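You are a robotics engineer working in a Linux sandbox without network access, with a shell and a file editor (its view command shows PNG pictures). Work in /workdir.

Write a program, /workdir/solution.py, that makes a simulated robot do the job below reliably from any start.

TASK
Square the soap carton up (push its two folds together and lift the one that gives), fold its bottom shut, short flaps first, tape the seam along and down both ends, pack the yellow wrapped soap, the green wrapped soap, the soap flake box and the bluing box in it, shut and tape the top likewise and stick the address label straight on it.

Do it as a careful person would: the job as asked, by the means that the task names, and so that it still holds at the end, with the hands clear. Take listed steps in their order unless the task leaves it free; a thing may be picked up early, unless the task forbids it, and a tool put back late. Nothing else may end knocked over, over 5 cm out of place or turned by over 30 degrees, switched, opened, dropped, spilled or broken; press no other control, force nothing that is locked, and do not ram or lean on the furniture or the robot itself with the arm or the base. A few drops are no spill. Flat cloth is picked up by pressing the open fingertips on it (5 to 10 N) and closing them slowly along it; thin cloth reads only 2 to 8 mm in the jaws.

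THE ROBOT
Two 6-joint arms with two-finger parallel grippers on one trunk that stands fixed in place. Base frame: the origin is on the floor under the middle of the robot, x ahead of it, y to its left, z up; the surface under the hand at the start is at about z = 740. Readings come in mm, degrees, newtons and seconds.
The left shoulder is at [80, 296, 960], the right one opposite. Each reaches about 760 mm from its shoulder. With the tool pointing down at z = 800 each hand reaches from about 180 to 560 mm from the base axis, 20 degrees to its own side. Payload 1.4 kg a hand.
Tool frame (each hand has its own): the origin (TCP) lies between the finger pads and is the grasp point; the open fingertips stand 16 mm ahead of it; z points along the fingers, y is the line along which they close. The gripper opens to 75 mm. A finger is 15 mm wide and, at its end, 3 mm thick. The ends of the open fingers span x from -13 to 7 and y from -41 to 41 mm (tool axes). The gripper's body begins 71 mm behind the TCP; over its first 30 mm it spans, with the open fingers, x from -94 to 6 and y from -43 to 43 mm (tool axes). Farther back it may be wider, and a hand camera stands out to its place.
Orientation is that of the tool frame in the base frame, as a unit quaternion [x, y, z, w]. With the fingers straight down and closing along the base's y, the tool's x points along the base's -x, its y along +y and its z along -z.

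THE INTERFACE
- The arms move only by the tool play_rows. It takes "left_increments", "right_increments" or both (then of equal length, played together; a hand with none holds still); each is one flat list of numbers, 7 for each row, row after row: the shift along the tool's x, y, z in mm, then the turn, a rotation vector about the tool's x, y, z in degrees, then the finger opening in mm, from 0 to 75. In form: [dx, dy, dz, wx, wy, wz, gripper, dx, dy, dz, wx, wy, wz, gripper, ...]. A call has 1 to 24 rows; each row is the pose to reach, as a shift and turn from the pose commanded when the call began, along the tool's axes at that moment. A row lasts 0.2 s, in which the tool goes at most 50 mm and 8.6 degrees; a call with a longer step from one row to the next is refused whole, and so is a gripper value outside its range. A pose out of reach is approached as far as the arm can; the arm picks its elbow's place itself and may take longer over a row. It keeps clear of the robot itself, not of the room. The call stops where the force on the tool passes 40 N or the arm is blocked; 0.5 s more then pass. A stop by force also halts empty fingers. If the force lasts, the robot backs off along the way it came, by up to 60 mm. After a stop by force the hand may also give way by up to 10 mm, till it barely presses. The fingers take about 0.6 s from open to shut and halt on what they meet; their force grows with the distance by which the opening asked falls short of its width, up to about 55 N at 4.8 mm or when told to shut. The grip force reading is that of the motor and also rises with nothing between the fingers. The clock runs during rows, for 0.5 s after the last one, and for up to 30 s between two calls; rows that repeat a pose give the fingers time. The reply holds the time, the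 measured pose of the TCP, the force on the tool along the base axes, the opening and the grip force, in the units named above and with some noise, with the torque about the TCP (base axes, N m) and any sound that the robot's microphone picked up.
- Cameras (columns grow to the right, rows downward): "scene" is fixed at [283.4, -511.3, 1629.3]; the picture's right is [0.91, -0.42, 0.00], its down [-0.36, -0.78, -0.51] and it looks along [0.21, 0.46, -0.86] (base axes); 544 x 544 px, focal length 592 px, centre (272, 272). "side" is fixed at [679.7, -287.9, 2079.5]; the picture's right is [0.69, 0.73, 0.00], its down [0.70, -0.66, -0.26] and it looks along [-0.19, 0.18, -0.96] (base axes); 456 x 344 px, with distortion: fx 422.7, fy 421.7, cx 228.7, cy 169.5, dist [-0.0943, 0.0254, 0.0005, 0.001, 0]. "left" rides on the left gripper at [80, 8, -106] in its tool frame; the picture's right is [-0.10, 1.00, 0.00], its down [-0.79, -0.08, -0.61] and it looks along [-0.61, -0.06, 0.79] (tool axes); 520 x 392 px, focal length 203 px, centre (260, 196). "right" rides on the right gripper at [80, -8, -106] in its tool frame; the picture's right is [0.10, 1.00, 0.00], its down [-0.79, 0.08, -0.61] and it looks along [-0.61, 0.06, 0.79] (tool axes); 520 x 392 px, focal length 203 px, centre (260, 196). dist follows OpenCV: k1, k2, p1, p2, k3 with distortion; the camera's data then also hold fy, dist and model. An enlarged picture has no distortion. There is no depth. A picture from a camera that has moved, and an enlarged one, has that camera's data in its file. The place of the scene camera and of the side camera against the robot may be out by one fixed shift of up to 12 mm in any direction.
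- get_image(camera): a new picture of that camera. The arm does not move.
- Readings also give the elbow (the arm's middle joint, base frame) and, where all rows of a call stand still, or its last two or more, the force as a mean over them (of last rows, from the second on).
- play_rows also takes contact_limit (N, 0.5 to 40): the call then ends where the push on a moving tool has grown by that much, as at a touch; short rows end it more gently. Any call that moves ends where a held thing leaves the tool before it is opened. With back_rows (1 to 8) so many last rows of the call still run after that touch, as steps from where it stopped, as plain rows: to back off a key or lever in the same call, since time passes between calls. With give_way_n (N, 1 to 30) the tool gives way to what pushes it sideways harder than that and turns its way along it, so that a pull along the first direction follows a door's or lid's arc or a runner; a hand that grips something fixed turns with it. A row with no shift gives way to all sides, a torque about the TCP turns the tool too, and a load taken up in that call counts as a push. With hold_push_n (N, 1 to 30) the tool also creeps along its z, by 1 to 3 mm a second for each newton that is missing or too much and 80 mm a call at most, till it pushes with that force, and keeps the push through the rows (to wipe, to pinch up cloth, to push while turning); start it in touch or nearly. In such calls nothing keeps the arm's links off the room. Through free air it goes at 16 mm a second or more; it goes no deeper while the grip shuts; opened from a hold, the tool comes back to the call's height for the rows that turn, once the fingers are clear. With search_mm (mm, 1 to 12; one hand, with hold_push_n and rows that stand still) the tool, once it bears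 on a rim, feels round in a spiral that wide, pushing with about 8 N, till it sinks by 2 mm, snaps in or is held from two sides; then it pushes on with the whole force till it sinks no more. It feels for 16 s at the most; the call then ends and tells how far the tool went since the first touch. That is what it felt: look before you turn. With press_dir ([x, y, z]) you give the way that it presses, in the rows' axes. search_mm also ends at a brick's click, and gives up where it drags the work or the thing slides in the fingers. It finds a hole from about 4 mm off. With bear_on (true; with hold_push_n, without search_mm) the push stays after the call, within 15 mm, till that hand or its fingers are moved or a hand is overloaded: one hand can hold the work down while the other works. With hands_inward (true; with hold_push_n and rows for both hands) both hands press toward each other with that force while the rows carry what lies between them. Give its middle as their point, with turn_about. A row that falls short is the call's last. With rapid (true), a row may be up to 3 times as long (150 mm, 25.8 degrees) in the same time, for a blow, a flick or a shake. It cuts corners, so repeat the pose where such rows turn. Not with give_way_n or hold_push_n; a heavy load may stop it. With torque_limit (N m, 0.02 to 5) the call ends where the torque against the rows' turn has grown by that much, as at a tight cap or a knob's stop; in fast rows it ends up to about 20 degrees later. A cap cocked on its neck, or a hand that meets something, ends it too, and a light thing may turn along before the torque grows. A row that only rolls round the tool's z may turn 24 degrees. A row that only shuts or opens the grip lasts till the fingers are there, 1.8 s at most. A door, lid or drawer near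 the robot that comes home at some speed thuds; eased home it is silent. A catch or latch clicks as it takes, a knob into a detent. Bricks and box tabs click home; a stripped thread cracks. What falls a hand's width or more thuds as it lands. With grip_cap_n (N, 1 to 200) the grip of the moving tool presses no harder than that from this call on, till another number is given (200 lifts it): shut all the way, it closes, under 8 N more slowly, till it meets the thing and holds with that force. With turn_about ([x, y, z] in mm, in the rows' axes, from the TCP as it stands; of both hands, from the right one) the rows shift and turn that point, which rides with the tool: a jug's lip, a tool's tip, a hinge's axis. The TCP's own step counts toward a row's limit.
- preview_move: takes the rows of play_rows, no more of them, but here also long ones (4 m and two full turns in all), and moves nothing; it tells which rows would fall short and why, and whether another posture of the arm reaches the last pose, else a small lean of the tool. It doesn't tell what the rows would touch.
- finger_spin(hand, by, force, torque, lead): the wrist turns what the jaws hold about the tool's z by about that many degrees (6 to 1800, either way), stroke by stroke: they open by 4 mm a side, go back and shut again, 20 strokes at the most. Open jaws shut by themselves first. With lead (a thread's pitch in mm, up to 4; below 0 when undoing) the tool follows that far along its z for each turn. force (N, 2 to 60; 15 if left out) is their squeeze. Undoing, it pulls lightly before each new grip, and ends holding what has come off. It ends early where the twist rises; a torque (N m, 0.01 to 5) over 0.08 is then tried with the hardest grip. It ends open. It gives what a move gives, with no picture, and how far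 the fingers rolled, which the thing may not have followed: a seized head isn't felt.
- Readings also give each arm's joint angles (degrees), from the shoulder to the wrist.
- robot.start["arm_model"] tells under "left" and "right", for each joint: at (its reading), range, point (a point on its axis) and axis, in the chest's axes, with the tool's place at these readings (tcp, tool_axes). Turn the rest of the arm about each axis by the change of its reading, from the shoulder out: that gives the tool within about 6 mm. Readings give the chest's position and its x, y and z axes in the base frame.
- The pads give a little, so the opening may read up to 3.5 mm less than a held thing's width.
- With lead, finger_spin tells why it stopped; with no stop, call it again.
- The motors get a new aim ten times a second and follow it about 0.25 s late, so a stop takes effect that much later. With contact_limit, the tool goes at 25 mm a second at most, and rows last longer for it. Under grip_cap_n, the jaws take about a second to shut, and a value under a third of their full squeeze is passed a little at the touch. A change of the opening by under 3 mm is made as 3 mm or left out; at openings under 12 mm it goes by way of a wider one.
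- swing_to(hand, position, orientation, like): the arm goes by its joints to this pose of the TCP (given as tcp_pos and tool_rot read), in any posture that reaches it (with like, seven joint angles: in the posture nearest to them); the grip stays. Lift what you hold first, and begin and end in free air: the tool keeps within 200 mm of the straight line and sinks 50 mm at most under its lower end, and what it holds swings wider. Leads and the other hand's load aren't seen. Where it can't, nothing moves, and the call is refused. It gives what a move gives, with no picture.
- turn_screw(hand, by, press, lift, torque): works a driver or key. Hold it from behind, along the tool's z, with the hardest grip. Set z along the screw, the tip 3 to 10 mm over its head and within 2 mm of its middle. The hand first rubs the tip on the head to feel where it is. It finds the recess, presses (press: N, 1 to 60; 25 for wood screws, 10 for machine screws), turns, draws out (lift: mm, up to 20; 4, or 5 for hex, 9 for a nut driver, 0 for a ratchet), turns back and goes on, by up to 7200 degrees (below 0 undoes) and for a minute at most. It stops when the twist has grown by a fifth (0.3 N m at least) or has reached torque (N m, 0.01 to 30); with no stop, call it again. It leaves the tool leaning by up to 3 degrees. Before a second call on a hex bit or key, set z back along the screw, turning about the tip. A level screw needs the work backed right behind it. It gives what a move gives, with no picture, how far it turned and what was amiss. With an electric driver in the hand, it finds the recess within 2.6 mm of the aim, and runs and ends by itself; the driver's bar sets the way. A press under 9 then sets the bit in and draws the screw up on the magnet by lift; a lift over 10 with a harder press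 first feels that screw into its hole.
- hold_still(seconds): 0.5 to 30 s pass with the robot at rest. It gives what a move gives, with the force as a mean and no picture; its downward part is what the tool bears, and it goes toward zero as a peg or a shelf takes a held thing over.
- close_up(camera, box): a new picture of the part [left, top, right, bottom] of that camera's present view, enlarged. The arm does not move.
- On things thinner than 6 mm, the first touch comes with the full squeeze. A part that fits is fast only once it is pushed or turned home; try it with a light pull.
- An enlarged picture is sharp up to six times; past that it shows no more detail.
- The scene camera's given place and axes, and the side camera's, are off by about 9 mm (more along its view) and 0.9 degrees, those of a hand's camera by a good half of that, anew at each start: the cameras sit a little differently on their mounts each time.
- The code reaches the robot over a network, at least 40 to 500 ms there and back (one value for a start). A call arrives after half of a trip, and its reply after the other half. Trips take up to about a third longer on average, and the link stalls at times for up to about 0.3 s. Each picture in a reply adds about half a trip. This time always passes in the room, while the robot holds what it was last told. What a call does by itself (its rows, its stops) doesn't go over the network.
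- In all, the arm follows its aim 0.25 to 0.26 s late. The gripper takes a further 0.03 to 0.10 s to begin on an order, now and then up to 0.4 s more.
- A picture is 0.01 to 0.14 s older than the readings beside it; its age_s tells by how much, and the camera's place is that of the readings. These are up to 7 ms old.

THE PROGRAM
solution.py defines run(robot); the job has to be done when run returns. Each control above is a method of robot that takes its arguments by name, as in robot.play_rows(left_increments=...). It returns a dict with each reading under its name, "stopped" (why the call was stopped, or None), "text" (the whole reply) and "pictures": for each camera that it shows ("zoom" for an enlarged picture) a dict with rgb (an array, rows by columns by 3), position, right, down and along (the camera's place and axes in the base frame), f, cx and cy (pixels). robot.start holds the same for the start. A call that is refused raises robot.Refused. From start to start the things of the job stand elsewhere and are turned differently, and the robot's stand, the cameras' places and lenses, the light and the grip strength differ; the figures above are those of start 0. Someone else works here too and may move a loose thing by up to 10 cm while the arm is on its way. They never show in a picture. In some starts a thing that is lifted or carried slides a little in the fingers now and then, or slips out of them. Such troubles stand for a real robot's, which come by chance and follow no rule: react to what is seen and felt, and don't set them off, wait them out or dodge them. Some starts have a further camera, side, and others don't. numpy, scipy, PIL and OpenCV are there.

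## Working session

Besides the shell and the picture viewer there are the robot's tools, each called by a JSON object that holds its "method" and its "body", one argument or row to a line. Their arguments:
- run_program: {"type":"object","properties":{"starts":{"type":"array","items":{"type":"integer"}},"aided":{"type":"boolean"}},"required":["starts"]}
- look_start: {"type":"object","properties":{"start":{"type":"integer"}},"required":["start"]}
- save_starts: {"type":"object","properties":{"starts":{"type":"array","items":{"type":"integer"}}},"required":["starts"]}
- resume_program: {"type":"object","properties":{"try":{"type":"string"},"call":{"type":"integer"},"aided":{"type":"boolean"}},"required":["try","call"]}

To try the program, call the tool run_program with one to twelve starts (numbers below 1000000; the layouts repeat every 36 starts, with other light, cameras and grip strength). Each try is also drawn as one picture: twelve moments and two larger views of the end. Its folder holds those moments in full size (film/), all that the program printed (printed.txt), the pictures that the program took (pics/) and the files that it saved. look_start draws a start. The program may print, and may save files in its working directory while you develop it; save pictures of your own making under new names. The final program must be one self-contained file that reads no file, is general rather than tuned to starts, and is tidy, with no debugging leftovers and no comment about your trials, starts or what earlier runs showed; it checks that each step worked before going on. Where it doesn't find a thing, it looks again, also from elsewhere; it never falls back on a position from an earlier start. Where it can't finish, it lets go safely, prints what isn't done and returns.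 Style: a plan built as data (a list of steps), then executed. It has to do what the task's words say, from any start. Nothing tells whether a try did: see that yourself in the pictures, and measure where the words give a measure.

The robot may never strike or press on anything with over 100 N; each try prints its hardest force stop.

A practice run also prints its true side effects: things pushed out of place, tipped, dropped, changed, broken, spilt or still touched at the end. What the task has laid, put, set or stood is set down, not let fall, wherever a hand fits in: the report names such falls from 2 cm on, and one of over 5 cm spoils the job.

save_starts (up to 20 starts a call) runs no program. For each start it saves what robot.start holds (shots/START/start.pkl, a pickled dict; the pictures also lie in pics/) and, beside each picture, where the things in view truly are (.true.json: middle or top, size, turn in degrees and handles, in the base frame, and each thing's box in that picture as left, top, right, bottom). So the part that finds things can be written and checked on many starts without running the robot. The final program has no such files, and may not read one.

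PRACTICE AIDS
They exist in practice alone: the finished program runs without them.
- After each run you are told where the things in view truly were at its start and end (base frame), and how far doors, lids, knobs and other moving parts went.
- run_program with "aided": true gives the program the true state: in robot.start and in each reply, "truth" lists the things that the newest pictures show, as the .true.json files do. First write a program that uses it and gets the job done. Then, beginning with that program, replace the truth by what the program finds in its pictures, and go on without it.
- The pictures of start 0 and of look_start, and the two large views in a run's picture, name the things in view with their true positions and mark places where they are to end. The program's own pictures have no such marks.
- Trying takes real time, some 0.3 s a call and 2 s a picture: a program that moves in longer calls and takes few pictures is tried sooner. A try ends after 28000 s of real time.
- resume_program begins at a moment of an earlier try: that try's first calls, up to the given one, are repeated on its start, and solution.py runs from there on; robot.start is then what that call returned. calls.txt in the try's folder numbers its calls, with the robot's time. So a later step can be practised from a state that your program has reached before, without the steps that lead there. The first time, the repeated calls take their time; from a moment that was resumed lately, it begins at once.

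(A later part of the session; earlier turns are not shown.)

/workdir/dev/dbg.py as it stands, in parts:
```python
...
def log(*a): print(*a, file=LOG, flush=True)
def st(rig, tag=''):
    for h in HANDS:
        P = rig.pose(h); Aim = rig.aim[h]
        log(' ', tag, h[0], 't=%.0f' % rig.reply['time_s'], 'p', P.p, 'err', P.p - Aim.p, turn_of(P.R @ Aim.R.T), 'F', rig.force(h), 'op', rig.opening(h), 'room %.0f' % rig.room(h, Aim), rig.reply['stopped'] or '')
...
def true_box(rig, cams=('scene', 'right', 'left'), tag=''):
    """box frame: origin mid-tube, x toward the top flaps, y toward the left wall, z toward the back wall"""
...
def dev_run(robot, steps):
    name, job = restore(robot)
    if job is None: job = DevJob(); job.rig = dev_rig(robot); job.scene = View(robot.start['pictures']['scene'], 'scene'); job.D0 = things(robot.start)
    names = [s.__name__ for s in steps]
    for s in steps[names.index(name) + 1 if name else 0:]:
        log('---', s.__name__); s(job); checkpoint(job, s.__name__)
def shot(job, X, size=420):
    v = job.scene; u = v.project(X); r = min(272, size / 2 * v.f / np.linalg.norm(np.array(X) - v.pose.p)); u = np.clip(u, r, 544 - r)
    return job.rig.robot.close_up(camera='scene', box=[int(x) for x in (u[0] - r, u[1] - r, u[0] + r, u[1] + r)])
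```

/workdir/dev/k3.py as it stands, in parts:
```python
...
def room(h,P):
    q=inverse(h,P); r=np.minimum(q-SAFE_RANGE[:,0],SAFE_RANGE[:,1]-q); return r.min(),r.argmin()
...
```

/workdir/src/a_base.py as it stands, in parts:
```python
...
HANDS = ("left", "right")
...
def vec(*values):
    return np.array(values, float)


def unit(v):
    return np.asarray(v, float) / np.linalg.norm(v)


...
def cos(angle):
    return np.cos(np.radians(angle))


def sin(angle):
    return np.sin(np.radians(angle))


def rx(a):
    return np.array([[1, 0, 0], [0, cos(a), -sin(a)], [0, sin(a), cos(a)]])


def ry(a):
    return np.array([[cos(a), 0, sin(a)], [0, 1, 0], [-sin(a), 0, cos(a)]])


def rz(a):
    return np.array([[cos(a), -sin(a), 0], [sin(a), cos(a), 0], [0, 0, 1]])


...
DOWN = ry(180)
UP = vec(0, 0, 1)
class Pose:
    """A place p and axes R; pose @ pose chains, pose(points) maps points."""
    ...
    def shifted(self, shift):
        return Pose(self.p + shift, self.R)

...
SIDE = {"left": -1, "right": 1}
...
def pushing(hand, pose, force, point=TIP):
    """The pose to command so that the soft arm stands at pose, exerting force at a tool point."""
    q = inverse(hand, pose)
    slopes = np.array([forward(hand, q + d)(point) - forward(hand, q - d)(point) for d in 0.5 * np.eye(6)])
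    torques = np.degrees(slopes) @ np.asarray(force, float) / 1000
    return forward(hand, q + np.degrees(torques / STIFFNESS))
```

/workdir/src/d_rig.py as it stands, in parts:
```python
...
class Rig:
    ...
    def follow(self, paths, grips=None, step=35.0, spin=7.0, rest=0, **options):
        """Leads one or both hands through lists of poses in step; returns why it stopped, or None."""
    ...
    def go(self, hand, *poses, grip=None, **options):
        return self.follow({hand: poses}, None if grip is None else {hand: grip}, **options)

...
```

{"method": "run_program", "body": {
  "starts": [0],
  "aided": true
}}

```text
start 0: the program ran to its end; ended at 79 s after 40 calls; force stops 0; side effects: none; picture: runs/029_start0/film.png
truly, at the start (base frame, mm): soap carton middle [400.0, -65.0, 742.0], turned -90.0 degrees; wrapped soap middle [345.0, 318.0, 759.0], turned -5.0 degrees; soap carton inside top [355.0, -65.0, 828.0], turned -90.0 degrees; wrapped soap middle [252.0, 228.0, 759.0], turned -19.0 degrees; soap flake box middle [425.0, 140.0, 759.0], turned 0.0 degrees; bluing box middle [449.0, 272.0, 756.0], turned -96.0 degrees; address label middle [545.0, 195.0, 815.0], turned -90.0 degrees; soap carton left bottom flap middle [310.0, -30.0, 749.0], turned to 0.0 degrees (shut 90.0, open 0.0); soap carton front bottom flap middle [306.0, -65.0, 742.0], turned to 0.0 degrees (shut 90.0, open 0.0); soap carton left wall middle [400.0, -30.0, 749.0], turned to 2.0 degrees (shut 90.0, open 0.0); soap carton left top flap middle [490.0, -30.0, 749.0], turned to 0.0 degrees (shut 90.0, open 0.0); soap carton back bottom flap middle [306.0, -235.0, 752.0], turned to 0.0 degrees (shut 90.0, open 0.0); soap carton front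 top flap middle [494.0, -65.0, 742.0], turned to 0.0 degrees (shut 90.0, open 0.0); soap carton back wall middle [400.0, -235.0, 752.0], turned to 178.0 degrees (shut 90.0, open 0.0); soap carton right bottom flap middle [310.0, -270.0, 745.0], turned to -0.0 degrees (shut 90.0, open 0.0); label feeder middle [571.0, 195.0, 777.0], turned -90.0 degrees
truly, at the end (base frame, mm): soap carton middle [342.0, -88.0, 876.0], turned -89.0 degrees; wrapped soap middle [345.0, 318.0, 759.0], turned -5.0 degrees; soap carton inside top [429.0, -87.0, 921.0], turned -89.0 degrees; wrapped soap middle [252.0, 228.0, 759.0], turned -19.0 degrees; soap flake box middle [425.0, 140.0, 759.0], turned 0.0 degrees; bluing box middle [449.0, 272.0, 756.0], turned -96.0 degrees; address label middle [545.0, 195.0, 815.0], turned -90.0 degrees; soap carton right wall middle [430.0, -218.0, 876.0], turned to 83.3 degrees (shut 90.0, open 0.0); soap carton left wall middle [427.0, 25.0, 876.0], turned to 83.3 degrees (shut 90.0, open 0.0); soap carton right bottom flap middle [430.0, -217.0, 966.0], turned to 1.5 degrees (shut 90.0, open 0.0); soap carton left bottom flap middle [427.0, 25.0, 966.0], turned to 0.0 degrees (shut 90.0, open 0.0); soap carton right top flap middle [430.0, -218.0, 787.0], turned to -0.0 degrees (shut 90.0, open 0.0); soap carton left top flap middle [427.0, 25.0, 787.0], turned to -0.0 degrees (shut 90.0, open 0.0); soap carton front bottom flap middle [342.0, -88.0, 970.0], turned to 0.1 degrees (shut 90.0, open 0.0); soap carton back wall middle [515.0, -105.0, 876.0], turned to 96.7 degrees (shut 90.0, open 0.0); soap carton back bottom flap middle [515.0, -105.0, 970.0], turned to 0.0 degrees (shut 90.0, open 0.0)
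truly, parts that move: soap carton left bottom flap turns from 90 (shut) to 0 (open) degrees: 0 at the start, 0 to 0 on the way, 0 at the end; soap carton front bottom flap turns from 90 (shut) to 0 (open) degrees: 0 at the start, 0 to 0.1 on the way, 0.1 at the end; soap carton left wall turns from 90 (shut) to 0 (open) degrees: 2 at the start, 2 to 131.9 on the way, 83.3 at the end; soap carton left top flap turns from 90 (shut) to 0 (open) degrees: 0 at the start, 0 to 0 on the way, -0 at the end; soap carton back bottom flap turns from 90 (shut) to 0 (open) degrees: 0 at the start, 0 to 0 on the way, 0 at the end; soap carton front top flap turns from 90 (shut) to 0 (open) degrees: 0 at the start, 0 to 0.6 on the way, 0.5 at the end; soap carton back wall turns from 90 (shut) to 0 (open) degrees: 178 at the start, 48.1 to 178 on the way, 96.7 at the end; soap carton right bottom flap turns from 90 (shut) to 0 (open) degrees: -0 at the start, -0 to 1.6 on the way, 1.5 at the end
```

```bash
cd /workdir && ./last 2 600 zoom 2; cat $(ls -d runs/*| tail -1)/calls.txt | grep hold
```

```text
15:25:47
runs/029_start0
--- s_square
  CARTON  [400.0, -65.0, 742.0] -90.0 0 walls 2.0 {}
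  best -30 13.5
  90 l t=21 p [396.1  36.7 758.9] err [-4.7 11.1 -8.3] [3.  1.1 0.6] F [-2.7  4.3  0.7] op 0.0 room 58 
  90 r t=21 p [ 395.  -228.5  918.5] err [ 4.6 -9.7 12.4] [-2.5 -2.3 -0.9] F [ 0.  -2.9  5.7] op 0.0 room 42 
  top l t=27 p [399.3 236.5 912.5] err [-0.7 -1.1 -2.3] [-0.1  0.3  0.1] F [-1.1  0.  -1. ] op 0.0 room 19 
  top r t=27 p [ 394.3 -114.6  864.4] err [ 2.6 -1.7  5.4] [-0.1 -0.7 -0. ] F [-2.7 -4.8  0.7] op 0.0 room 25 
CHECKPOINT s_square t=41.50
--- s_flip1
  BOX squared [398.7 -91.6 828.6] top [100.   0.   0.] left [  0. 100.   0.] walls 85.3 {}
  pinch l t=51 p [354.8  41.1 826.8] err [ 3.2 13.4 -6.9] [1.9 0.5 2.2] F [-2.1  6.6  2.2] op 0.0 room 17 
  pinch r t=51 p [ 349.7 -225.   819.1] err [  4.1 -11.1  -5. ] [-2.  -0.2 -2.8] F [ 0.9 -6.4  0.1] op 0.0 room 9 
  BOX 60 [414.5 -93.  869.8] top [ 95.   0. -31.] left [ -1. 100.  -4.] walls 84.2 {}
  BOX 100 [430.2 -95.2 893.5] top [ 80.  -1. -60.] left [  0. 100.  -1.] walls 84.2 {}
  BOX 120 [438.5 -95.8 902. ] top [ 62.  -1. -78.] left [  1. 100.  -1.] walls 84.2 {}
  BOX 135 [413.  -94.5 894. ] top [-19.   2. -98.] left [  0. 100.   2.] walls 84.1 {}
  BOX 150 [411.5 -95.  907.8] top [-22.   1. -98.] left [  0. 100.   1.] walls 84.1 {'rbf': 1.1}
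  top l t=64 p [416.1  40.3 972.8] err [  2.   12.6 -13.2] [2.6 1.4 2.2] F [-0.2  2.3 -3.5] op 0.0 room 43 
  top r t=64 p [ 411.6 -225.5  970.4] err [  3.4 -10.6  -5.4] [-1.9  0.3 -2.7] F [-0.8 -2.4 -3.3] op 0.0 room 37 
  BOX 120 [420.  -94.5 883.8] top [  -8.    0. -100.] left [  1. 100.  -0.] walls 84.3 {'rbf': 1.3}
  BOX 110 [423.5 -94.5 876. ] top [   0.    0. -100.] left [  0. 100.   0.] walls 84.2 {'rbf': 1.6}
  BOX 100 [425.5 -94.8 876. ] top [   0.    0. -100.] left [  0. 100.   0.] walls 84.3 {'rbf': 1.5}
  BOX 95 [430.2 -95.8 876. ] top [   0.    0. -100.] left [ -1. 100.   0.] walls 83.4 {'rbf': 1.5}
  BOX free [428.5 -96.5 876. ] top [   0.    0. -100.] left [ -1. 100.   0.] walls 83.3 {'rbf': 1.5}
CHECKPOINT s_flip1 t=78.60
10 35.0 s hold_still
13 41.5 s hold_still
40 78.6 s hold_still
```

View /workdir/dev/t.png

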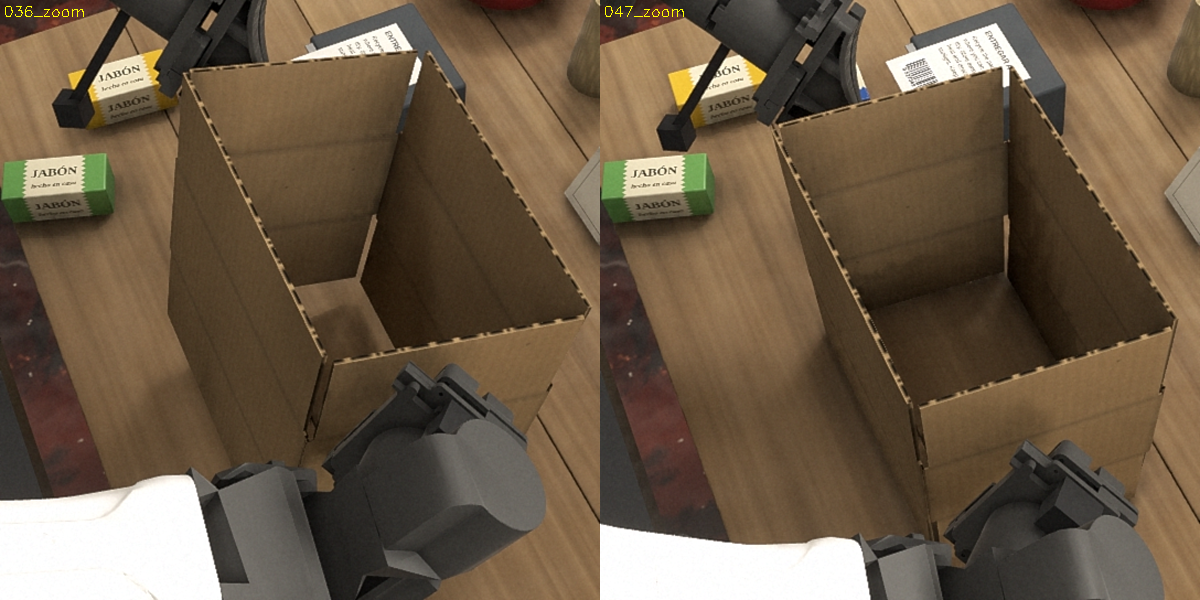

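```bash
cd /workdir
cat > dev/e17.py <<'E'
def standing(K):
    y=K.R[:,1]*np.sign(K.R[1,1]); y=unit(y*(1,1,0)); return Pose(K.p,np.column_stack([np.cross(y,UP),y,UP]))
def short_pose(S,h,a,r,gap=0,x=-30):
    s=-SIDE[h]; e=np.interp(a,(0,60,125),(45,60,80))
    R=S.R@rx(-s*(90-e))@DOWN; g=gap+4.5
    return Pose(S((x,s*(120-r*sin(a)+g*cos(a)),47+r*cos(a)+g*sin(a)))-R@vec(0,0,13),R)
def s_short(job):
    rig=job.rig; K,D=true_box(rig); S=standing(K)
    P=lambda a,r=60,gap=0:{h:[short_pose(S,h,a,r,gap)] for h in HANDS}
    log([rig.room(h,short_pose(S,h,a,60)) for h in HANDS for a in (0,60,125)])
    rig.follow(P(0,60,25))
    for a in (30,60,90):
        rig.follow({h:[short_pose(S,h,b,60) for b in np.arange(a-30,a+1,10)] for h in HANDS},step=15,rest=1); true_box(rig,tag=a); st(rig)
    shot(job,K.p+vec(0,0,60))
    for a in (110,130,145):
        rig.follow({h:[short_pose(S,h,b,55) for b in np.arange(a-10,a+1,10)] for h in HANDS},step=15,rest=1); true_box(rig,tag=a); st(rig)
    shot(job,K.p+vec(0,0,60))
    rig.follow({h:[short_pose(S,h,b,55) for b in np.arange(130,50,-10)] for h in HANDS},step=15,rest=1); true_box(rig,tag='off')
    rig.robot.hold_still(seconds=5); true_box(rig,tag='5s'); shot(job,K.p+vec(0,0,60))
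def s_flip1(job): pass
def run(robot): dev_run(robot,[s_flip1,s_short])
E
./mk dev/sq.py dev/e17.py
```

```text
15:28:52
```

{"method": "resume_program", "body": {
  "try": "029_start0",
  "call": 40,
  "aided": true
}}

```text
start 0: the program ran to its end; ended at 108 s after 22 calls; force stops 0; side effects: none; picture: runs/030_start0/film.png
truly, at the start (base frame, mm): soap carton middle [400.0, -65.0, 742.0], turned -90.0 degrees; wrapped soap middle [345.0, 318.0, 759.0], turned -5.0 degrees; soap carton inside top [355.0, -65.0, 828.0], turned -90.0 degrees; wrapped soap middle [252.0, 228.0, 759.0], turned -19.0 degrees; soap flake box middle [425.0, 140.0, 759.0], turned 0.0 degrees; bluing box middle [449.0, 272.0, 756.0], turned -96.0 degrees; address label middle [545.0, 195.0, 815.0], turned -90.0 degrees; soap carton left bottom flap middle [310.0, -30.0, 749.0], turned to 0.0 degrees (shut 90.0, open 0.0); soap carton front bottom flap middle [306.0, -65.0, 742.0], turned to 0.0 degrees (shut 90.0, open 0.0); soap carton left wall middle [400.0, -30.0, 749.0], turned to 2.0 degrees (shut 90.0, open 0.0); soap carton left top flap middle [490.0, -30.0, 749.0], turned to 0.0 degrees (shut 90.0, open 0.0); soap carton back bottom flap middle [306.0, -235.0, 752.0], turned to 0.0 degrees (shut 90.0, open 0.0); soap carton front top flap middle [494.0, -65.0, 742.0], turned to 0.0 degrees (shut 90.0, open 0.0); soap carton back wall middle [400.0, -235.0, 752.0], turned to 178.0 degrees (shut 90.0, open 0.0); soap carton right bottom flap middle [310.0, -270.0, 745.0], turned to -0.0 degrees (shut 90.0, open 0.0); label feeder middle [571.0, 195.0, 777.0], turned -90.0 degrees
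truly, at the end (base frame, mm): soap carton middle [341.0, -94.0, 876.0], turned -88.0 degrees; wrapped soap middle [345.0, 318.0, 759.0], turned -5.0 degrees; soap carton inside top [428.0, -92.0, 921.0], turned -88.0 degrees; wrapped soap middle [252.0, 228.0, 759.0], turned -19.0 degrees; soap flake box middle [425.0, 140.0, 759.0], turned 0.0 degrees; bluing box middle [449.0, 272.0, 756.0], turned -96.0 degrees; address label middle [545.0, 195.0, 815.0], turned -90.0 degrees; soap carton left bottom flap middle [424.0, -14.0, 936.0], turned to 72.3 degrees (shut 90.0, open 0.0); soap carton right bottom flap middle [431.0, -175.0, 934.0], turned to 75.0 degrees (shut 90.0, open 0.0); soap carton front bottom flap middle [340.0, -94.0, 970.0], turned to -1.4 degrees (shut 90.0, open 0.0); soap carton left wall middle [425.0, 27.0, 876.0], turned to 87.7 degrees (shut 90.0, open 0.0); soap carton right wall middle [431.0, -217.0, 876.0], turned to 87.7 degrees (shut 90.0, open 0.0); soap carton back bottom flap middle [516.0, -96.0, 970.0], turned to -1.5 degrees (shut 90.0, open 0.0); soap carton back wall middle [515.0, -96.0, 876.0], turned to 92.3 degrees (shut 90.0, open 0.0); soap carton left top flap middle [425.0, 27.0, 787.0], turned to -0.0 degrees (shut 90.0, open 0.0); soap carton right top flap middle [431.0, -217.0, 787.0], turned to -0.0 degrees (shut 90.0, open 0.0)
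truly, parts that move: soap carton left bottom flap turns from 90 (shut) to 0 (open) degrees: 0 at the start, 0 to 131.4 on the way, 72.3 at the end; soap carton front bottom flap turns from 90 (shut) to 0 (open) degrees: 0 at the start, -3 to 0.1 on the way, -1.4 at the end; soap carton left wall turns from 90 (shut) to 0 (open) degrees: 2 at the start, 2 to 131.9 on the way, 87.7 at the end; soap carton left top flap turns from 90 (shut) to 0 (open) degrees: 0 at the start, 0 to 0 on the way, -0 at the end; soap carton back bottom flap turns from 90 (shut) to 0 (open) degrees: 0 at the start, -3.7 to 0 on the way, -1.5 at the end; soap carton front top flap turns from 90 (shut) to 0 (open) degrees: 0 at the start, -0.3 to 1 on the way, 1 at the end; soap carton back wall turns from 90 (shut) to 0 (open) degrees: 178 at the start, 48.1 to 178 on the way, 92.3 at the end; soap carton right bottom flap turns from 90 (shut) to 0 (open) degrees: -0 at the start, -0 to 134.3 on the way, 75 at the end
```

```bash
cd /workdir && ./last 3 500 zoom 3; cat $(ls -d runs/*| tail -1)/calls.txt | grep hold
```

```text
15:31:29
runs/030_start0
RESTORED s_flip1 /workdir/dev/ck/78.60_410_403.pkl 0.4
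--- s_short
  BOX  [428.5 -96.5 876. ] top [   0.    0. -100.] left [ -1. 100.   0.] walls 83.3 {'rbf': 1.5}
[np.float64(32.87203710927576), np.float64(23.26797391105132), np.float64(11.064968092539075), np.float64(1.2129830439790936), np.float64(13.258690704752794), np.float64(20.436644998886308)]
  BOX 30 [ 428.5 -101.5  876. ] top [   0.    0. -100.] left [ -3. 100.   0.] walls 83.3 {'lbf': 16.8, 'rbf': 18.0}
   l t=84 p [397.8  19.3 988.6] err [ 0.4 14.3  1.1] [2.  0.3 1.3] F [-5.8  8.3 -0.6] op 0.0 room 28 
   r t=84 p [ 399.3 -212.5  987. ] err [ -0.2 -13.9  -0.5] [-2.2 -0.5 -1.1] F [ 6.5 -6.9  3.5] op 0.0 room 8 
  BOX 60 [ 428.5 -100.5  876. ] top [   0.    0. -100.] left [ -3. 100.   0.] walls 84.1 {'bbf': -3.7, 'fbf': -3.0, 'lbf': 44.9, 'rbf': 49.0}
   l t=86 p [396.2  -4.8 977.3] err [-1.5 15.3  9.1] [1.5 0.4 0.8] F [-4.2  8.3  2.3] op 0.0 room 23 
   r t=86 p [ 400.  -187.   972.4] err [  0.7 -13.4   4.2] [-1.8 -1.3 -0.9] F [ 3.  -6.   4.8] op 0.0 room 13 
  BOX 90 [428.  -95.5 876. ] top [   0.    0. -100.] left [ -3. 100.   0.] walls 87.6 {'bbf': -1.5, 'fbf': -1.4, 'lbf': 81.0, 'rbf': 81.3}
   l t=89 p [397.7 -20.3 949.5] err [-0.2 11.9  9.8] [ 1.  -0.1  0.6] F [0.3 4.  3.8] op 0.0 room 17 
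   r t=89 p [ 397.7 -170.2  948.1] err [-1.4 -8.8  8.4] [-1.  -0.7 -0.5] F [-1.8 -4.3  5.8] op 0.0 room 17 
  BOX 110 [428. -95. 876.] top [   0.    0. -100.] left [ -3. 100.   0.] walls 87.8 {'bbf': -1.5, 'fbf': -1.4, 'lbf': 96.4, 'rbf': 103.5}
   l t=91 p [397.6 -22.  935.5] err [-0.2  4.7 14.5] [-0.5 -0.7  0.4] F [-2.7  4.7  3.2] op 0.0 room 14 
   r t=91 p [ 397.7 -169.5  929.5] err [-1.5 -2.7  8.5] [ 0.2 -0.5 -0.5] F [ 0.1 -2.4  5.2] op 0.0 room 19 
  BOX 130 [428. -95. 876.] top [   0.    0. -100.] left [ -3. 100.   0.] walls 87.8 {'bbf': -1.5, 'fbf': -1.4, 'lbf': 114.2, 'rbf': 123.5}
   l t=93 p [398.1 -19.3 919.7] err [ 0.4  0.3 15.8] [-1.3 -0.7 -0.1] F [0.8 0.3 4.4] op 0.0 room 12 
   r t=93 p [ 398.  -173.9  913. ] err [-1.3  0.1  9.1] [ 0.8 -0.3 -0.1] F [ 0.4 -1.2  6.3] op 0.0 room 21 
  BOX 145 [428. -95. 876.] top [   0.    0. -100.] left [ -3. 100.   0.] walls 87.7 {'fbf': -1.4, 'lbf': 131.4, 'rbf': 134.3}
   l t=95 p [398.5 -16.2 900.6] err [ 0.9 -6.4  7.2] [-1.7 -0.9 -0.3] F [ 3.6 -5.1  3.4] op 0.0 room 16 
   r t=95 p [ 399.2 -177.7  901.6] err [-0.2  6.1  8.3] [ 1.1 -0.5 -0.3] F [0.3 1.2 4.2] op 0.0 room 23 
  BOX off [428. -95. 876.] top [   0.    0. -100.] left [ -3. 100.   0.] walls 87.7 {'bbf': -1.5, 'fbf': -1.4, 'lbf': 72.3, 'rbf': 75.0}
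  BOX 5s [428. -95. 876.] top [   0.    0. -100.] left [ -3. 100.   0.] walls 87.7 {'bbf': -1.5, 'fbf': -1.4, 'lbf': 72.3, 'rbf': 75.0}
CHECKPOINT s_short t=107.60
10 35.0 s hold_still
13 41.5 s hold_still
40 78.6 s hold_still
59 105.2 s hold_still
62 107.6 s hold_still
```

View /workdir/dev/t.png

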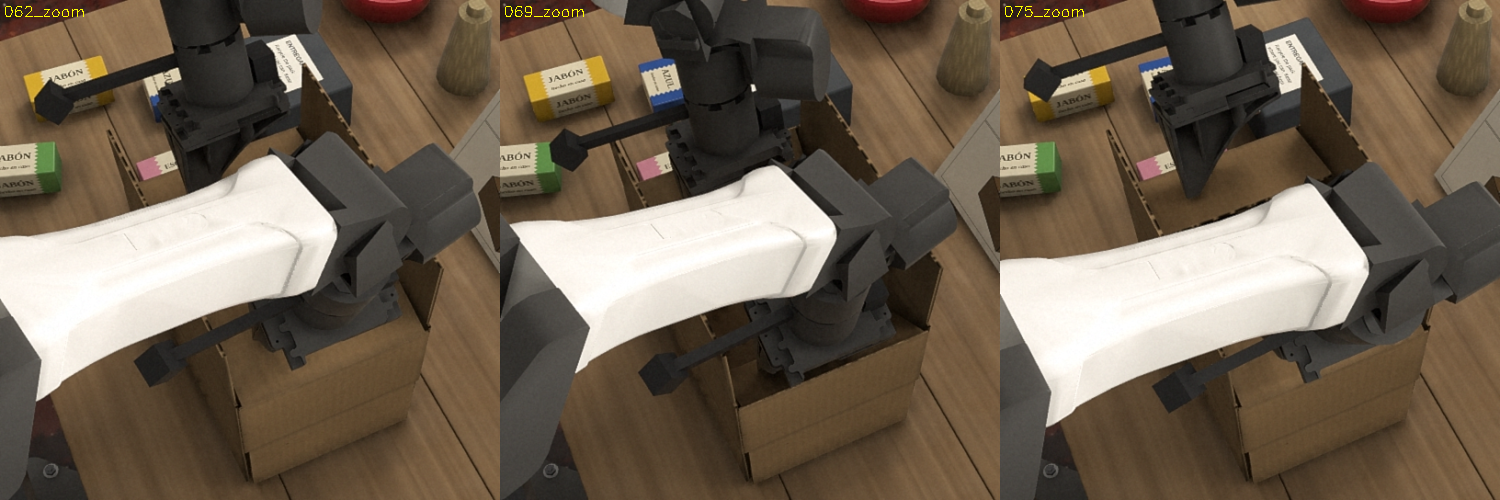

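```bash
cd /workdir && cat > dev/e18.py <<'E'
def s_creep(job):
    rig=job.rig; K,D=true_box(rig); S=standing(K)
    def arc(a0,a1,h=HANDS): rig.follow({h:[short_pose(S,h,b,55) for b in np.linspace(a0,a1,6)] for h in h},step=20,rest=1)
    def both(a,b): rig.follow({'left':[short_pose(S,'left',x,55) for x in np.linspace(60,a,6)],'right':[short_pose(S,'right',x,55) for x in np.linspace(60,b,6)]},step=20,rest=1)
    for T in (4,10,30,30):
        both(105,148); rig.robot.hold_still(seconds=T); true_box(rig,tag=f'held {T}')
        rig.follow({'left':[short_pose(S,'left',x,55) for x in np.linspace(105,40,6)],'right':[short_pose(S,'right',x,55) for x in np.linspace(148,40,6)]},step=20,rest=3); true_box(rig,tag='off')
    rig.robot.hold_still(seconds=20); true_box(rig,tag='20s')
def run(robot): dev_run(robot,[s_flip1,s_short,s_creep])
E
./mk dev/sq.py dev/e17.py dev/e18.py
```

```text
15:32:02
```

{"method": "resume_program", "body": {
  "try": "030_start0",
  "call": 62,
  "aided": true
}}

```text
start 0: the program ran to its end; ended at 236 s after 24 calls; force stops 0; side effects: none; picture: runs/031_start0/film.png
truly, at the start (base frame, mm): soap carton middle [400.0, -65.0, 742.0], turned -90.0 degrees; wrapped soap middle [345.0, 318.0, 759.0], turned -5.0 degrees; soap carton inside top [355.0, -65.0, 828.0], turned -90.0 degrees; wrapped soap middle [252.0, 228.0, 759.0], turned -19.0 degrees; soap flake box middle [425.0, 140.0, 759.0], turned 0.0 degrees; bluing box middle [449.0, 272.0, 756.0], turned -96.0 degrees; address label middle [545.0, 195.0, 815.0], turned -90.0 degrees; soap carton left bottom flap middle [310.0, -30.0, 749.0], turned to 0.0 degrees (shut 90.0, open 0.0); soap carton front bottom flap middle [306.0, -65.0, 742.0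], turned to 0.0 degrees (shut 90.0, open 0.0); soap carton left wall middle [400.0, -30.0, 749.0], turned to 2.0 degrees (shut 90.0, open 0.0); soap carton left top flap middle [490.0, -30.0, 749.0], turned to 0.0 degrees (shut 90.0, open 0.0); soap carton back bottom flap middle [306.0, -235.0, 752.0], turned to 0.0 degrees (shut 90.0, open 0.0); soap carton front top flap middle [494.0, -65.0, 742.0], turned to 0.0 degrees (shut 90.0, open 0.0); soap carton back wall middle [400.0, -235.0, 752.0], turned to 178.0 degrees (shut 90.0, open 0.0); soap carton right bottom flap middle [310.0, -270.0, 745.0], turned to -0.0 degrees (shut 90.0, open 0.0); label feeder middle [571.0, 195.0, 777.0], turned -90.0 degrees
truly, at the end (base frame, mm): soap carton middle [339.0, -102.0, 876.0], turned -88.0 degrees; wrapped soap middle [345.0, 318.0, 759.0], turned -5.0 degrees; soap carton inside top [425.0, -99.0, 921.0], turned -88.0 degrees; wrapped soap middle [252.0, 228.0, 759.0], turned -19.0 degrees; soap flake box middle [425.0, 140.0, 759.0], turned 0.0 degrees; bluing box middle [449.0, 272.0, 756.0], turned -96.0 degrees; address label middle [545.0, 195.0, 815.0], turned -90.0 degrees; soap carton left bottom flap middle [421.0, -21.0, 936.0], turned to 72.3 degrees (shut 90.0, open 0.0); soap carton right bottom flap middle [430.0, -181.0, 928.0], turned to 83.2 degrees (shut 90.0, open 0.0); soap carton front bottom flap middle [338.0, -102.0, 970.0], turned to -1.1 degrees (shut 90.0, open 0.0); soap carton left wall middle [421.0, 20.0, 876.0], turned to 87.7 degrees (shut 90.0, open 0.0); soap carton right wall middle [430.0, -224.0, 876.0], turned to 87.7 degrees (shut 90.0, open 0.0); soap carton back bottom flap middle [513.0, -102.0, 970.0], turned to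 -1.3 degrees (shut 90.0, open 0.0); soap carton back wall middle [512.0, -102.0, 876.0], turned to 92.3 degrees (shut 90.0, open 0.0); soap carton left top flap middle [421.0, 20.0, 787.0], turned to -0.0 degrees (shut 90.0, open 0.0); soap carton right top flap middle [430.0, -224.0, 787.0], turned to -0.0 degrees (shut 90.0, open 0.0)
truly, parts that move: soap carton left bottom flap turns from 90 (shut) to 0 (open) degrees: 0 at the start, 0 to 131.4 on the way, 72.3 at the end; soap carton front bottom flap turns from 90 (shut) to 0 (open) degrees: 0 at the start, -3 to 0.1 on the way, -1.1 at the end; soap carton left wall turns from 90 (shut) to 0 (open) degrees: 2 at the start, 2 to 87.9 on the way, 87.7 at the end; soap carton left top flap turns from 90 (shut) to 0 (open) degrees: 0 at the start, 0 to 0 on the way, -0 at the end; soap carton back bottom flap turns from 90 (shut) to 0 (open) degrees: 0 at the start, -3.7 to 0 on the way, -1.3 at the end; soap carton front top flap turns from 90 (shut) to 0 (open) degrees: 0 at the start, 0 to 1.1 on the way, 1 at the end; soap carton back wall turns from 90 (shut) to 0 (open) degrees: 178 at the start, 92.1 to 178 on the way, 92.3 at the end; soap carton right bottom flap turns from 90 (shut) to 0 (open) degrees: -0 at the start, -0 to 138.3 on the way, 83.2 at the end
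```

```bash
cd /workdir && ./last
```

```text
15:34:57
runs/031_start0
RESTORED s_short /workdir/dev/ck/107.60_390_389.pkl 0.7
--- s_creep
  BOX  [428. -95. 876.] top [   0.    0. -100.] left [ -3. 100.   0.] walls 87.7 {'bbf': -1.5, 'fbf': -1.4, 'lbf': 72.3, 'rbf': 75.0}
  BOX held 4 [427.8 -95.  876. ] top [   0.    0. -100.] left [ -3. 100.   0.] walls 87.9 {'bbf': -1.5, 'fbf': -1.4, 'lbf': 98.0, 'rbf': 138.3}
  BOX off [426.8 -97.5 876. ] top [   0.    0. -100.] left [ -3. 100.   0.] walls 87.7 {'bbf': -1.5, 'fbf': -1.4, 'lbf': 72.3, 'rbf': 83.2}
  BOX held 10 [426.2 -98.  876.5] top [   0.    0. -100.] left [ -3. 100.   0.] walls 87.8 {'bbf': -1.4, 'fbf': -1.3, 'lbf': 98.2, 'rbf': 137.4}
  BOX off [426.  -98.5 876. ] top [   0.    0. -100.] left [ -4. 100.   0.] walls 87.7 {'bbf': -1.4, 'fbf': -1.3, 'lbf': 72.3, 'rbf': 83.2}
  BOX held 30 [426.  -99.5 876.5] top [   0.    0. -100.] left [ -3. 100.   0.] walls 87.7 {'bbf': -1.4, 'fbf': -1.3, 'ftf': 1.1, 'lbf': 99.6, 'rbf': 137.0}
  BOX off [ 426. -100.  876.] top [   0.    0. -100.] left [ -4. 100.   0.] walls 87.7 {'bbf': -1.4, 'fbf': -1.3, 'lbf': 72.3, 'rbf': 83.2}
  BOX held 30 [ 426.  -100.2  876. ] top [   0.    0. -100.] left [ -4. 100.   0.] walls 87.8 {'bbf': -1.3, 'fbf': -1.2, 'lbf': 98.7, 'rbf': 135.8}
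  BOX off [ 425.5 -102.   876. ] top [   0.    0. -100.] left [ -4. 100.   0.] walls 87.7 {'bbf': -1.3, 'fbf': -1.1, 'lbf': 72.3, 'rbf': 83.2}
  BOX 20s [ 425.5 -102.   876. ] top [   0.    0. -100.] left [ -4. 100.   0.] walls 87.7 {'bbf': -1.3, 'fbf': -1.1, 'lbf': 72.3, 'rbf': 83.2}
CHECKPOINT s_creep t=235.90
```

```bash
cd /workdir
cat > dev/e19.py <<'E'
def short_pose(S,h,a,r,gap=0,x=-30,F=0):
    s=-SIDE[h]; e=np.interp(a,(0,60,125,150),(45,60,80,88))
    R=S.R@rx(-s*(90-e))@DOWN; g=gap+4; n=vec(0,s*cos(a),sin(a))
    return pushing(h,Pose(S(vec(x,s*(121.75-r*sin(a)),47+r*cos(a))+g*n)-R@vec(0,0,13.5),R),-F*S.R@n)
def long_pose(S,h,a,r,y,lean,tilt,op,gap=0,F=0):
    s=-SIDE[h]; n=vec(s*cos(a),0,sin(a))
    R=S.R@ry(s*lean)@rx(-s*tilt)@rz(90*s if h=='left' else 0)@DOWN
    if h=='left': R=S.R@ry(lean)@rx(-tilt)@rz(-90)@DOWN
    pt=vec(0,op/2+1.5,14) if h=='left' else vec(3,0,12)
    if h=='left' and (R@pt-R@(pt*(1,-1,1)))@S.R[:,0]<0: pt=pt*(1,-1,1)
    return pushing(h,Pose(S(vec(s*(86.75-r*sin(a)),y,50.5+r*cos(a))+(gap+4)*n)-R@pt,R),-F*S.R@n,pt)
def s_deep(job):
    rig=job.rig; K,D=true_box(rig); S=standing(K)
    rig.follow({h:[short_pose(S,h,b,58,F=3.5) for b in np.linspace(70,150,8)] for h in HANDS},step=20,rest=10); true_box(rig,tag='deep'); st(rig)
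    rig.follow({h:[short_pose(S,h,b,58) for b in np.linspace(140,60,6)] for h in HANDS},step=20,rest=1); true_box(rig,tag='off')
def s_long(job):
    rig=job.rig; K,D=true_box(rig); S=standing(K)
    L=lambda a,lean=35,**k: long_pose(S,'left',a,62,70,lean,35,45,**k)
    R=lambda a,**k: long_pose(S,'right',a,62,-45,np.interp(a,(0,90),(50,30)),20,0,**k)
    log([round(rig.room('left',L(a))) for a in (0,45,90)],round(rig.room('left',L(90,0))),[round(rig.room('right',R(a))) for a in (0,45,90)])
    up={h:Pose(S((-30,-SIDE[h]*150,150)),S.R@rx(SIDE[h]*40)@DOWN) for h in HANDS}
    rig.follow({h:[up[h]] for h in HANDS},{'left':45})
    rig.follow({'left':[L(0,gap=25).shifted((0,70,35)),L(0,gap=20)],'right':[R(0,gap=25).shifted((0,-70,35)),R(0,gap=20)]}); st(rig,'ready'); shot(job,K.p+vec(0,0,60))
    for a0,a1 in ((0,30),(30,60),(60,90)):
        A=np.linspace(a0,a1,4); F=lambda a: 4.5*min(1,a/50)
        rig.follow({'left':[L(a,F=F(a)) for a in A],'right':[R(a,F=F(a)) for a in A]},step=15,rest=1); true_box(rig,tag=a1); st(rig)
    rig.follow({'left':[L(90,F=6)],'right':[R(90,F=6)]},rest=1); true_box(rig); shot(job,K.p+vec(0,0,60))
    rig.go('left',*[L(90,l,F=6) for l in (25,15,5,0)],L(90,0,F=12),step=15,spin=4,rest=1); true_box(rig,tag='straddle'); st(rig)
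    rig.go('right',R(90,gap=40),R(90,gap=60).shifted((0,-200,0))); true_box(rig,tag='alone'); shot(job,K.p+vec(0,0,60))
def run(robot): dev_run(robot,[s_flip1,s_short,s_deep,s_long])
E
./mk dev/sq.py dev/e17.py dev/e19.py
```

```text
15:36:30
```

{"method": "resume_program", "body": {
  "try": "030_start0",
  "call": 62,
  "aided": true
}}

```text
start 0: the program ran to its end; ended at 154 s after 26 calls; force stops 0; side effects: soap carton left bottom is still touched; soap carton front bottom is still touched; picture: runs/032_start0/film.png
truly, at the start (base frame, mm): soap carton middle [400.0, -65.0, 742.0], turned -90.0 degrees; wrapped soap middle [345.0, 318.0, 759.0], turned -5.0 degrees; soap carton inside top [355.0, -65.0, 828.0], turned -90.0 degrees; wrapped soap middle [252.0, 228.0, 759.0], turned -19.0 degrees; soap flake box middle [425.0, 140.0, 759.0], turned 0.0 degrees; bluing box middle [449.0, 272.0, 756.0], turned -96.0 degrees; address label middle [545.0, 195.0, 815.0], turned -90.0 degrees; soap carton left bottom flap middle [310.0, -30.0, 749.0], turned to 0.0 degrees (shut 90.0, open 0.0); soap carton front bottom flap middle [306.0, -65.0, 742.0], turned to 0.0 degrees (shut 90.0, open 0.0); soap carton left wall middle [400.0, -30.0, 749.0], turned to 2.0 degrees (shut 90.0, open 0.0); soap carton left top flap middle [490.0, -30.0, 749.0], turned to 0.0 degrees (shut 90.0, open 0.0); soap carton back bottom flap middle [306.0, -235.0, 752.0], turned to 0.0 degrees (shut 90.0, open 0.0); soap carton front top flap middle [494.0, -65.0, 742.0], turned to 0.0 degrees (shut 90.0, open 0.0); soap carton back wall middle [400.0, -235.0, 752.0], turned to 178.0 degrees (shut 90.0, open 0.0); soap carton right bottom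 flap middle [310.0, -270.0, 745.0], turned to -0.0 degrees (shut 90.0, open 0.0); label feeder middle [571.0, 195.0, 777.0], turned -90.0 degrees
truly, at the end (base frame, mm): soap carton middle [433.0, -121.0, 889.0], turned -67.0 degrees; wrapped soap middle [345.0, 318.0, 759.0], turned -5.0 degrees; soap carton inside top [508.0, -83.0, 938.0], turned -67.0 degrees; wrapped soap middle [252.0, 228.0, 759.0], turned -19.0 degrees; soap flake box middle [425.0, 140.0, 759.0], turned 0.0 degrees; bluing box middle [449.0, 272.0, 756.0], turned -96.0 degrees; address label middle [545.0, 195.0, 815.0], turned -90.0 degrees; soap carton left bottom flap middle [478.0, -11.0, 916.0], turned to 109.7 degrees (shut 90.0, open 0.0); soap carton left wall middle [466.0, 24.0, 880.0], turned to 89.3 degrees (shut 90.0, open 0.0); soap carton front bottom flap middle [422.0, -114.0, 982.0], turned to -2.7 degrees (shut 90.0, open 0.0); soap carton left top flap middle [475.0, 16.0, 791.0], turned to -0.0 degrees (shut 90.0, open 0.0); soap carton front top flap middle [443.0, -129.0, 796.0], turned to 1.2 degrees (shut 90.0, open 0.0); soap carton right bottom flap middle [539.0, -155.0, 952.0], turned to 86.6 degrees (shut 90.0, open 0.0); soap carton back bottom flap middle [584.0, -46.0, 992.0], turned to -1.2 degrees (shut 90.0, open 0.0); soap carton back wall middle [593.0, -54.0, 899.0], turned to 90.7 degrees (shut 90.0, open 0.0); soap carton right wall middle [560.0, -199.0, 908.0], turned to 89.3 degrees (shut 90.0, open 0.0)
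truly, parts that move: soap carton left bottom flap turns from 90 (shut) to 0 (open) degrees: 0 at the start, 0 to 146.7 on the way, 109.7 at the end; soap carton front bottom flap turns from 90 (shut) to 0 (open) degrees: 0 at the start, -2.7 to 2.3 on the way, -2.7 at the end; soap carton left wall turns from 90 (shut) to 0 (open) degrees: 2 at the start, 2 to 90.1 on the way, 89.3 at the end; soap carton left top flap turns from 90 (shut) to 0 (open) degrees: 0 at the start, 0 to 0 on the way, -0 at the end; soap carton back bottom flap turns from 90 (shut) to 0 (open) degrees: 0 at the start, -1.5 to 0 on the way, -1.2 at the end; soap carton front top flap turns from 90 (shut) to 0 (open) degrees: 0 at the start, -0.7 to 1.6 on the way, 1.2 at the end; soap carton back wall turns from 90 (shut) to 0 (open) degrees: 178 at the start, 89.9 to 178 on the way, 90.7 at the end; soap carton right bottom flap turns from 90 (shut) to 0 (open) degrees: -0 at the start, -0 to 149.2 on the way, 86.6 at the end
```

```bash
cd /workdir && ./last 3 500 zoom 3; cat $(ls -d runs/*| tail -1)/calls.txt | grep hold
```

```text
15:37:43
runs/032_start0
RESTORED s_short /workdir/dev/ck/107.60_390_389.pkl 0.7
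--- s_deep
  BOX  [428. -95. 876.] top [   0.    0. -100.] left [ -3. 100.   0.] walls 87.7 {'bbf': -1.5, 'fbf': -1.4, 'lbf': 72.3, 'rbf': 75.0}
  BOX deep [427.  -95.2 876. ] top [   0.    0. -100.] left [ -3. 100.   0.] walls 87.6 {'fbf': -1.2, 'ftf': 1.6, 'lbf': 146.7, 'rbf': 149.2}
   l t=113 p [395.6  -2.  894.8] err [  3.  -15.5  13.5] [-4.2 -1.3  0.1] F [-1.6  0.8  2.6] op 0.0 room 5 
   r t=113 p [ 401.5 -188.5  894.2] err [ 2.4 12.6 10.3] [ 3.9 -1.1 -0.1] F [2.  1.1 7.3] op 0.0 room 20 
  BOX off [426.8 -95.  876. ] top [   0.    0. -100.] left [ -3. 100.   0.] walls 87.7 {'bbf': -1.4, 'fbf': -1.2, 'lbf': 85.1, 'rbf': 87.1}
CHECKPOINT s_deep t=117.60
--- s_long
  BOX  [426.8 -95.  876. ] top [   0.    0. -100.] left [ -3. 100.   0.] walls 87.7 {'bbf': -1.4, 'fbf': -1.2, 'lbf': 85.1, 'rbf': 87.1}
[-25, -25, -22] 33 [32, 45, 52]
STOP ["left hand out of reach, approached as far as the arm can: row 21 (row 21: the arm would meet the robot's body; short by 29.0 mm and 8.0 degrees)"]
  ready l t=125 p [112.1 410.  954.6] err [0. 0. 0.] [0. 0. 0.] F [ 1.4 -0.7  1. ] op 45.5 room -2 
  ready r t=125 p [ 306.8 -218.6 1034.1] err [0. 0. 0.] [0. 0. 0.] F [ 1.1 -1.4  1.8] op 0.0 room 23 
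  BOX 30 [ 456.8 -110.   876. ] top [   0.    0. -100.] left [-25.  97.   0.] walls 87.7 {'bbf': -1.4, 'ftf': 1.3, 'lbf': 84.9, 'rbf': 87.1}
   l t=133 p [ 209.4  108.9 1097.4] err [ 82.9 -48.4 -14. ] [-12.4 -23.3  -1.3] F [-2.3  0.8 -2.9] op 45.5 room -28 
   r t=133 p [ 370.7 -149.8  988.5] err [ 0.3 -0.9 -5. ] [-0.2  0.7 -0.2] F [-2.3  0.6 -1.1] op 0.0 room 41 
  BOX 60 [ 472.  -110.5  876. ] top [   0.    0. -100.] left [-30.  95.   0.] walls 87.8 {'bbf': -1.4, 'fbf': 1.8, 'ftf': 1.1, 'lbf': 84.8, 'rbf': 86.9}
   l t=137 p [ 307.6   47.  1090.3] err [ 70.8 -50.1 -11.7] [-12.5 -21.5  -1.5] F [-2.   1.9 -1.3] op 45.5 room -26 
   r t=137 p [ 388.2 -153.4  957.8] err [-0.5 -1.2 -3. ] [0.1 0.1 0.1] F [ 0.1 -0.4  0.5] op 0.0 room 47 
  BOX 90 [502.5 -99.5 876. ] top [   0.    0. -100.] left [-38.  92.   0.] walls 87.8 {'bbf': -1.3, 'fbf': 1.9, 'lbf': 84.9, 'rbf': 86.8}
   l t=140 p [ 377.1    7.7 1039. ] err [ 55.4 -45.1  -8.3] [-10.1 -17.4  -1.2] F [-7.   3.6 -4.3] op 45.5 room -21 
   r t=140 p [ 396.2 -152.2  929.6] err [9.9 0.5 5.6] [ 0.4 -2.4 -0. ] F [-1.7  0.4  1.3] op 0.0 room 51 
  BOX  [502.5 -99.5 876. ] top [   0.    0. -100.] left [-38.  92.   0.] walls 87.9 {'bbf': -1.3, 'fbf': 2.3, 'lbf': 84.9, 'rbf': 86.8}
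  BOX straddle [511.8 -88.5 893.8] top [ 10.  -9. -99.] left [-37.  92. -12.] walls 90.1 {'bbf': -1.3, 'fbf': -1.7, 'lbf': 109.4, 'rbf': 86.6}
   l t=148 p [405.2 -22.  933. ] err [ 10.2 -34.6  43.6] [-9.1 -6.1 -1.7] F [ 2.7 -1.6 13.9] op 45.5 room 27 
   r t=148 p [ 384.5 -157.3  917. ] err [ 3.1 -2.  -1.3] [-0.1 -0.4 -0. ] F [0. 0. 2.] op 0.0 room 50 
  BOX alone [513.  -87.5 894. ] top [ 10.  -9. -99.] left [-39.  91. -12.] walls 89.3 {'bbf': -1.2, 'fbf': -2.7, 'ftf': 1.2, 'lbf': 109.7, 'rbf': 86.6}
CHECKPOINT s_long t=154.10
10 35.0 s hold_still
13 41.5 s hold_still
40 78.6 s hold_still
59 105.2 s hold_still
62 107.6 s hold_still
68 117.6 s hold_still
88 154.1 s hold_still
```

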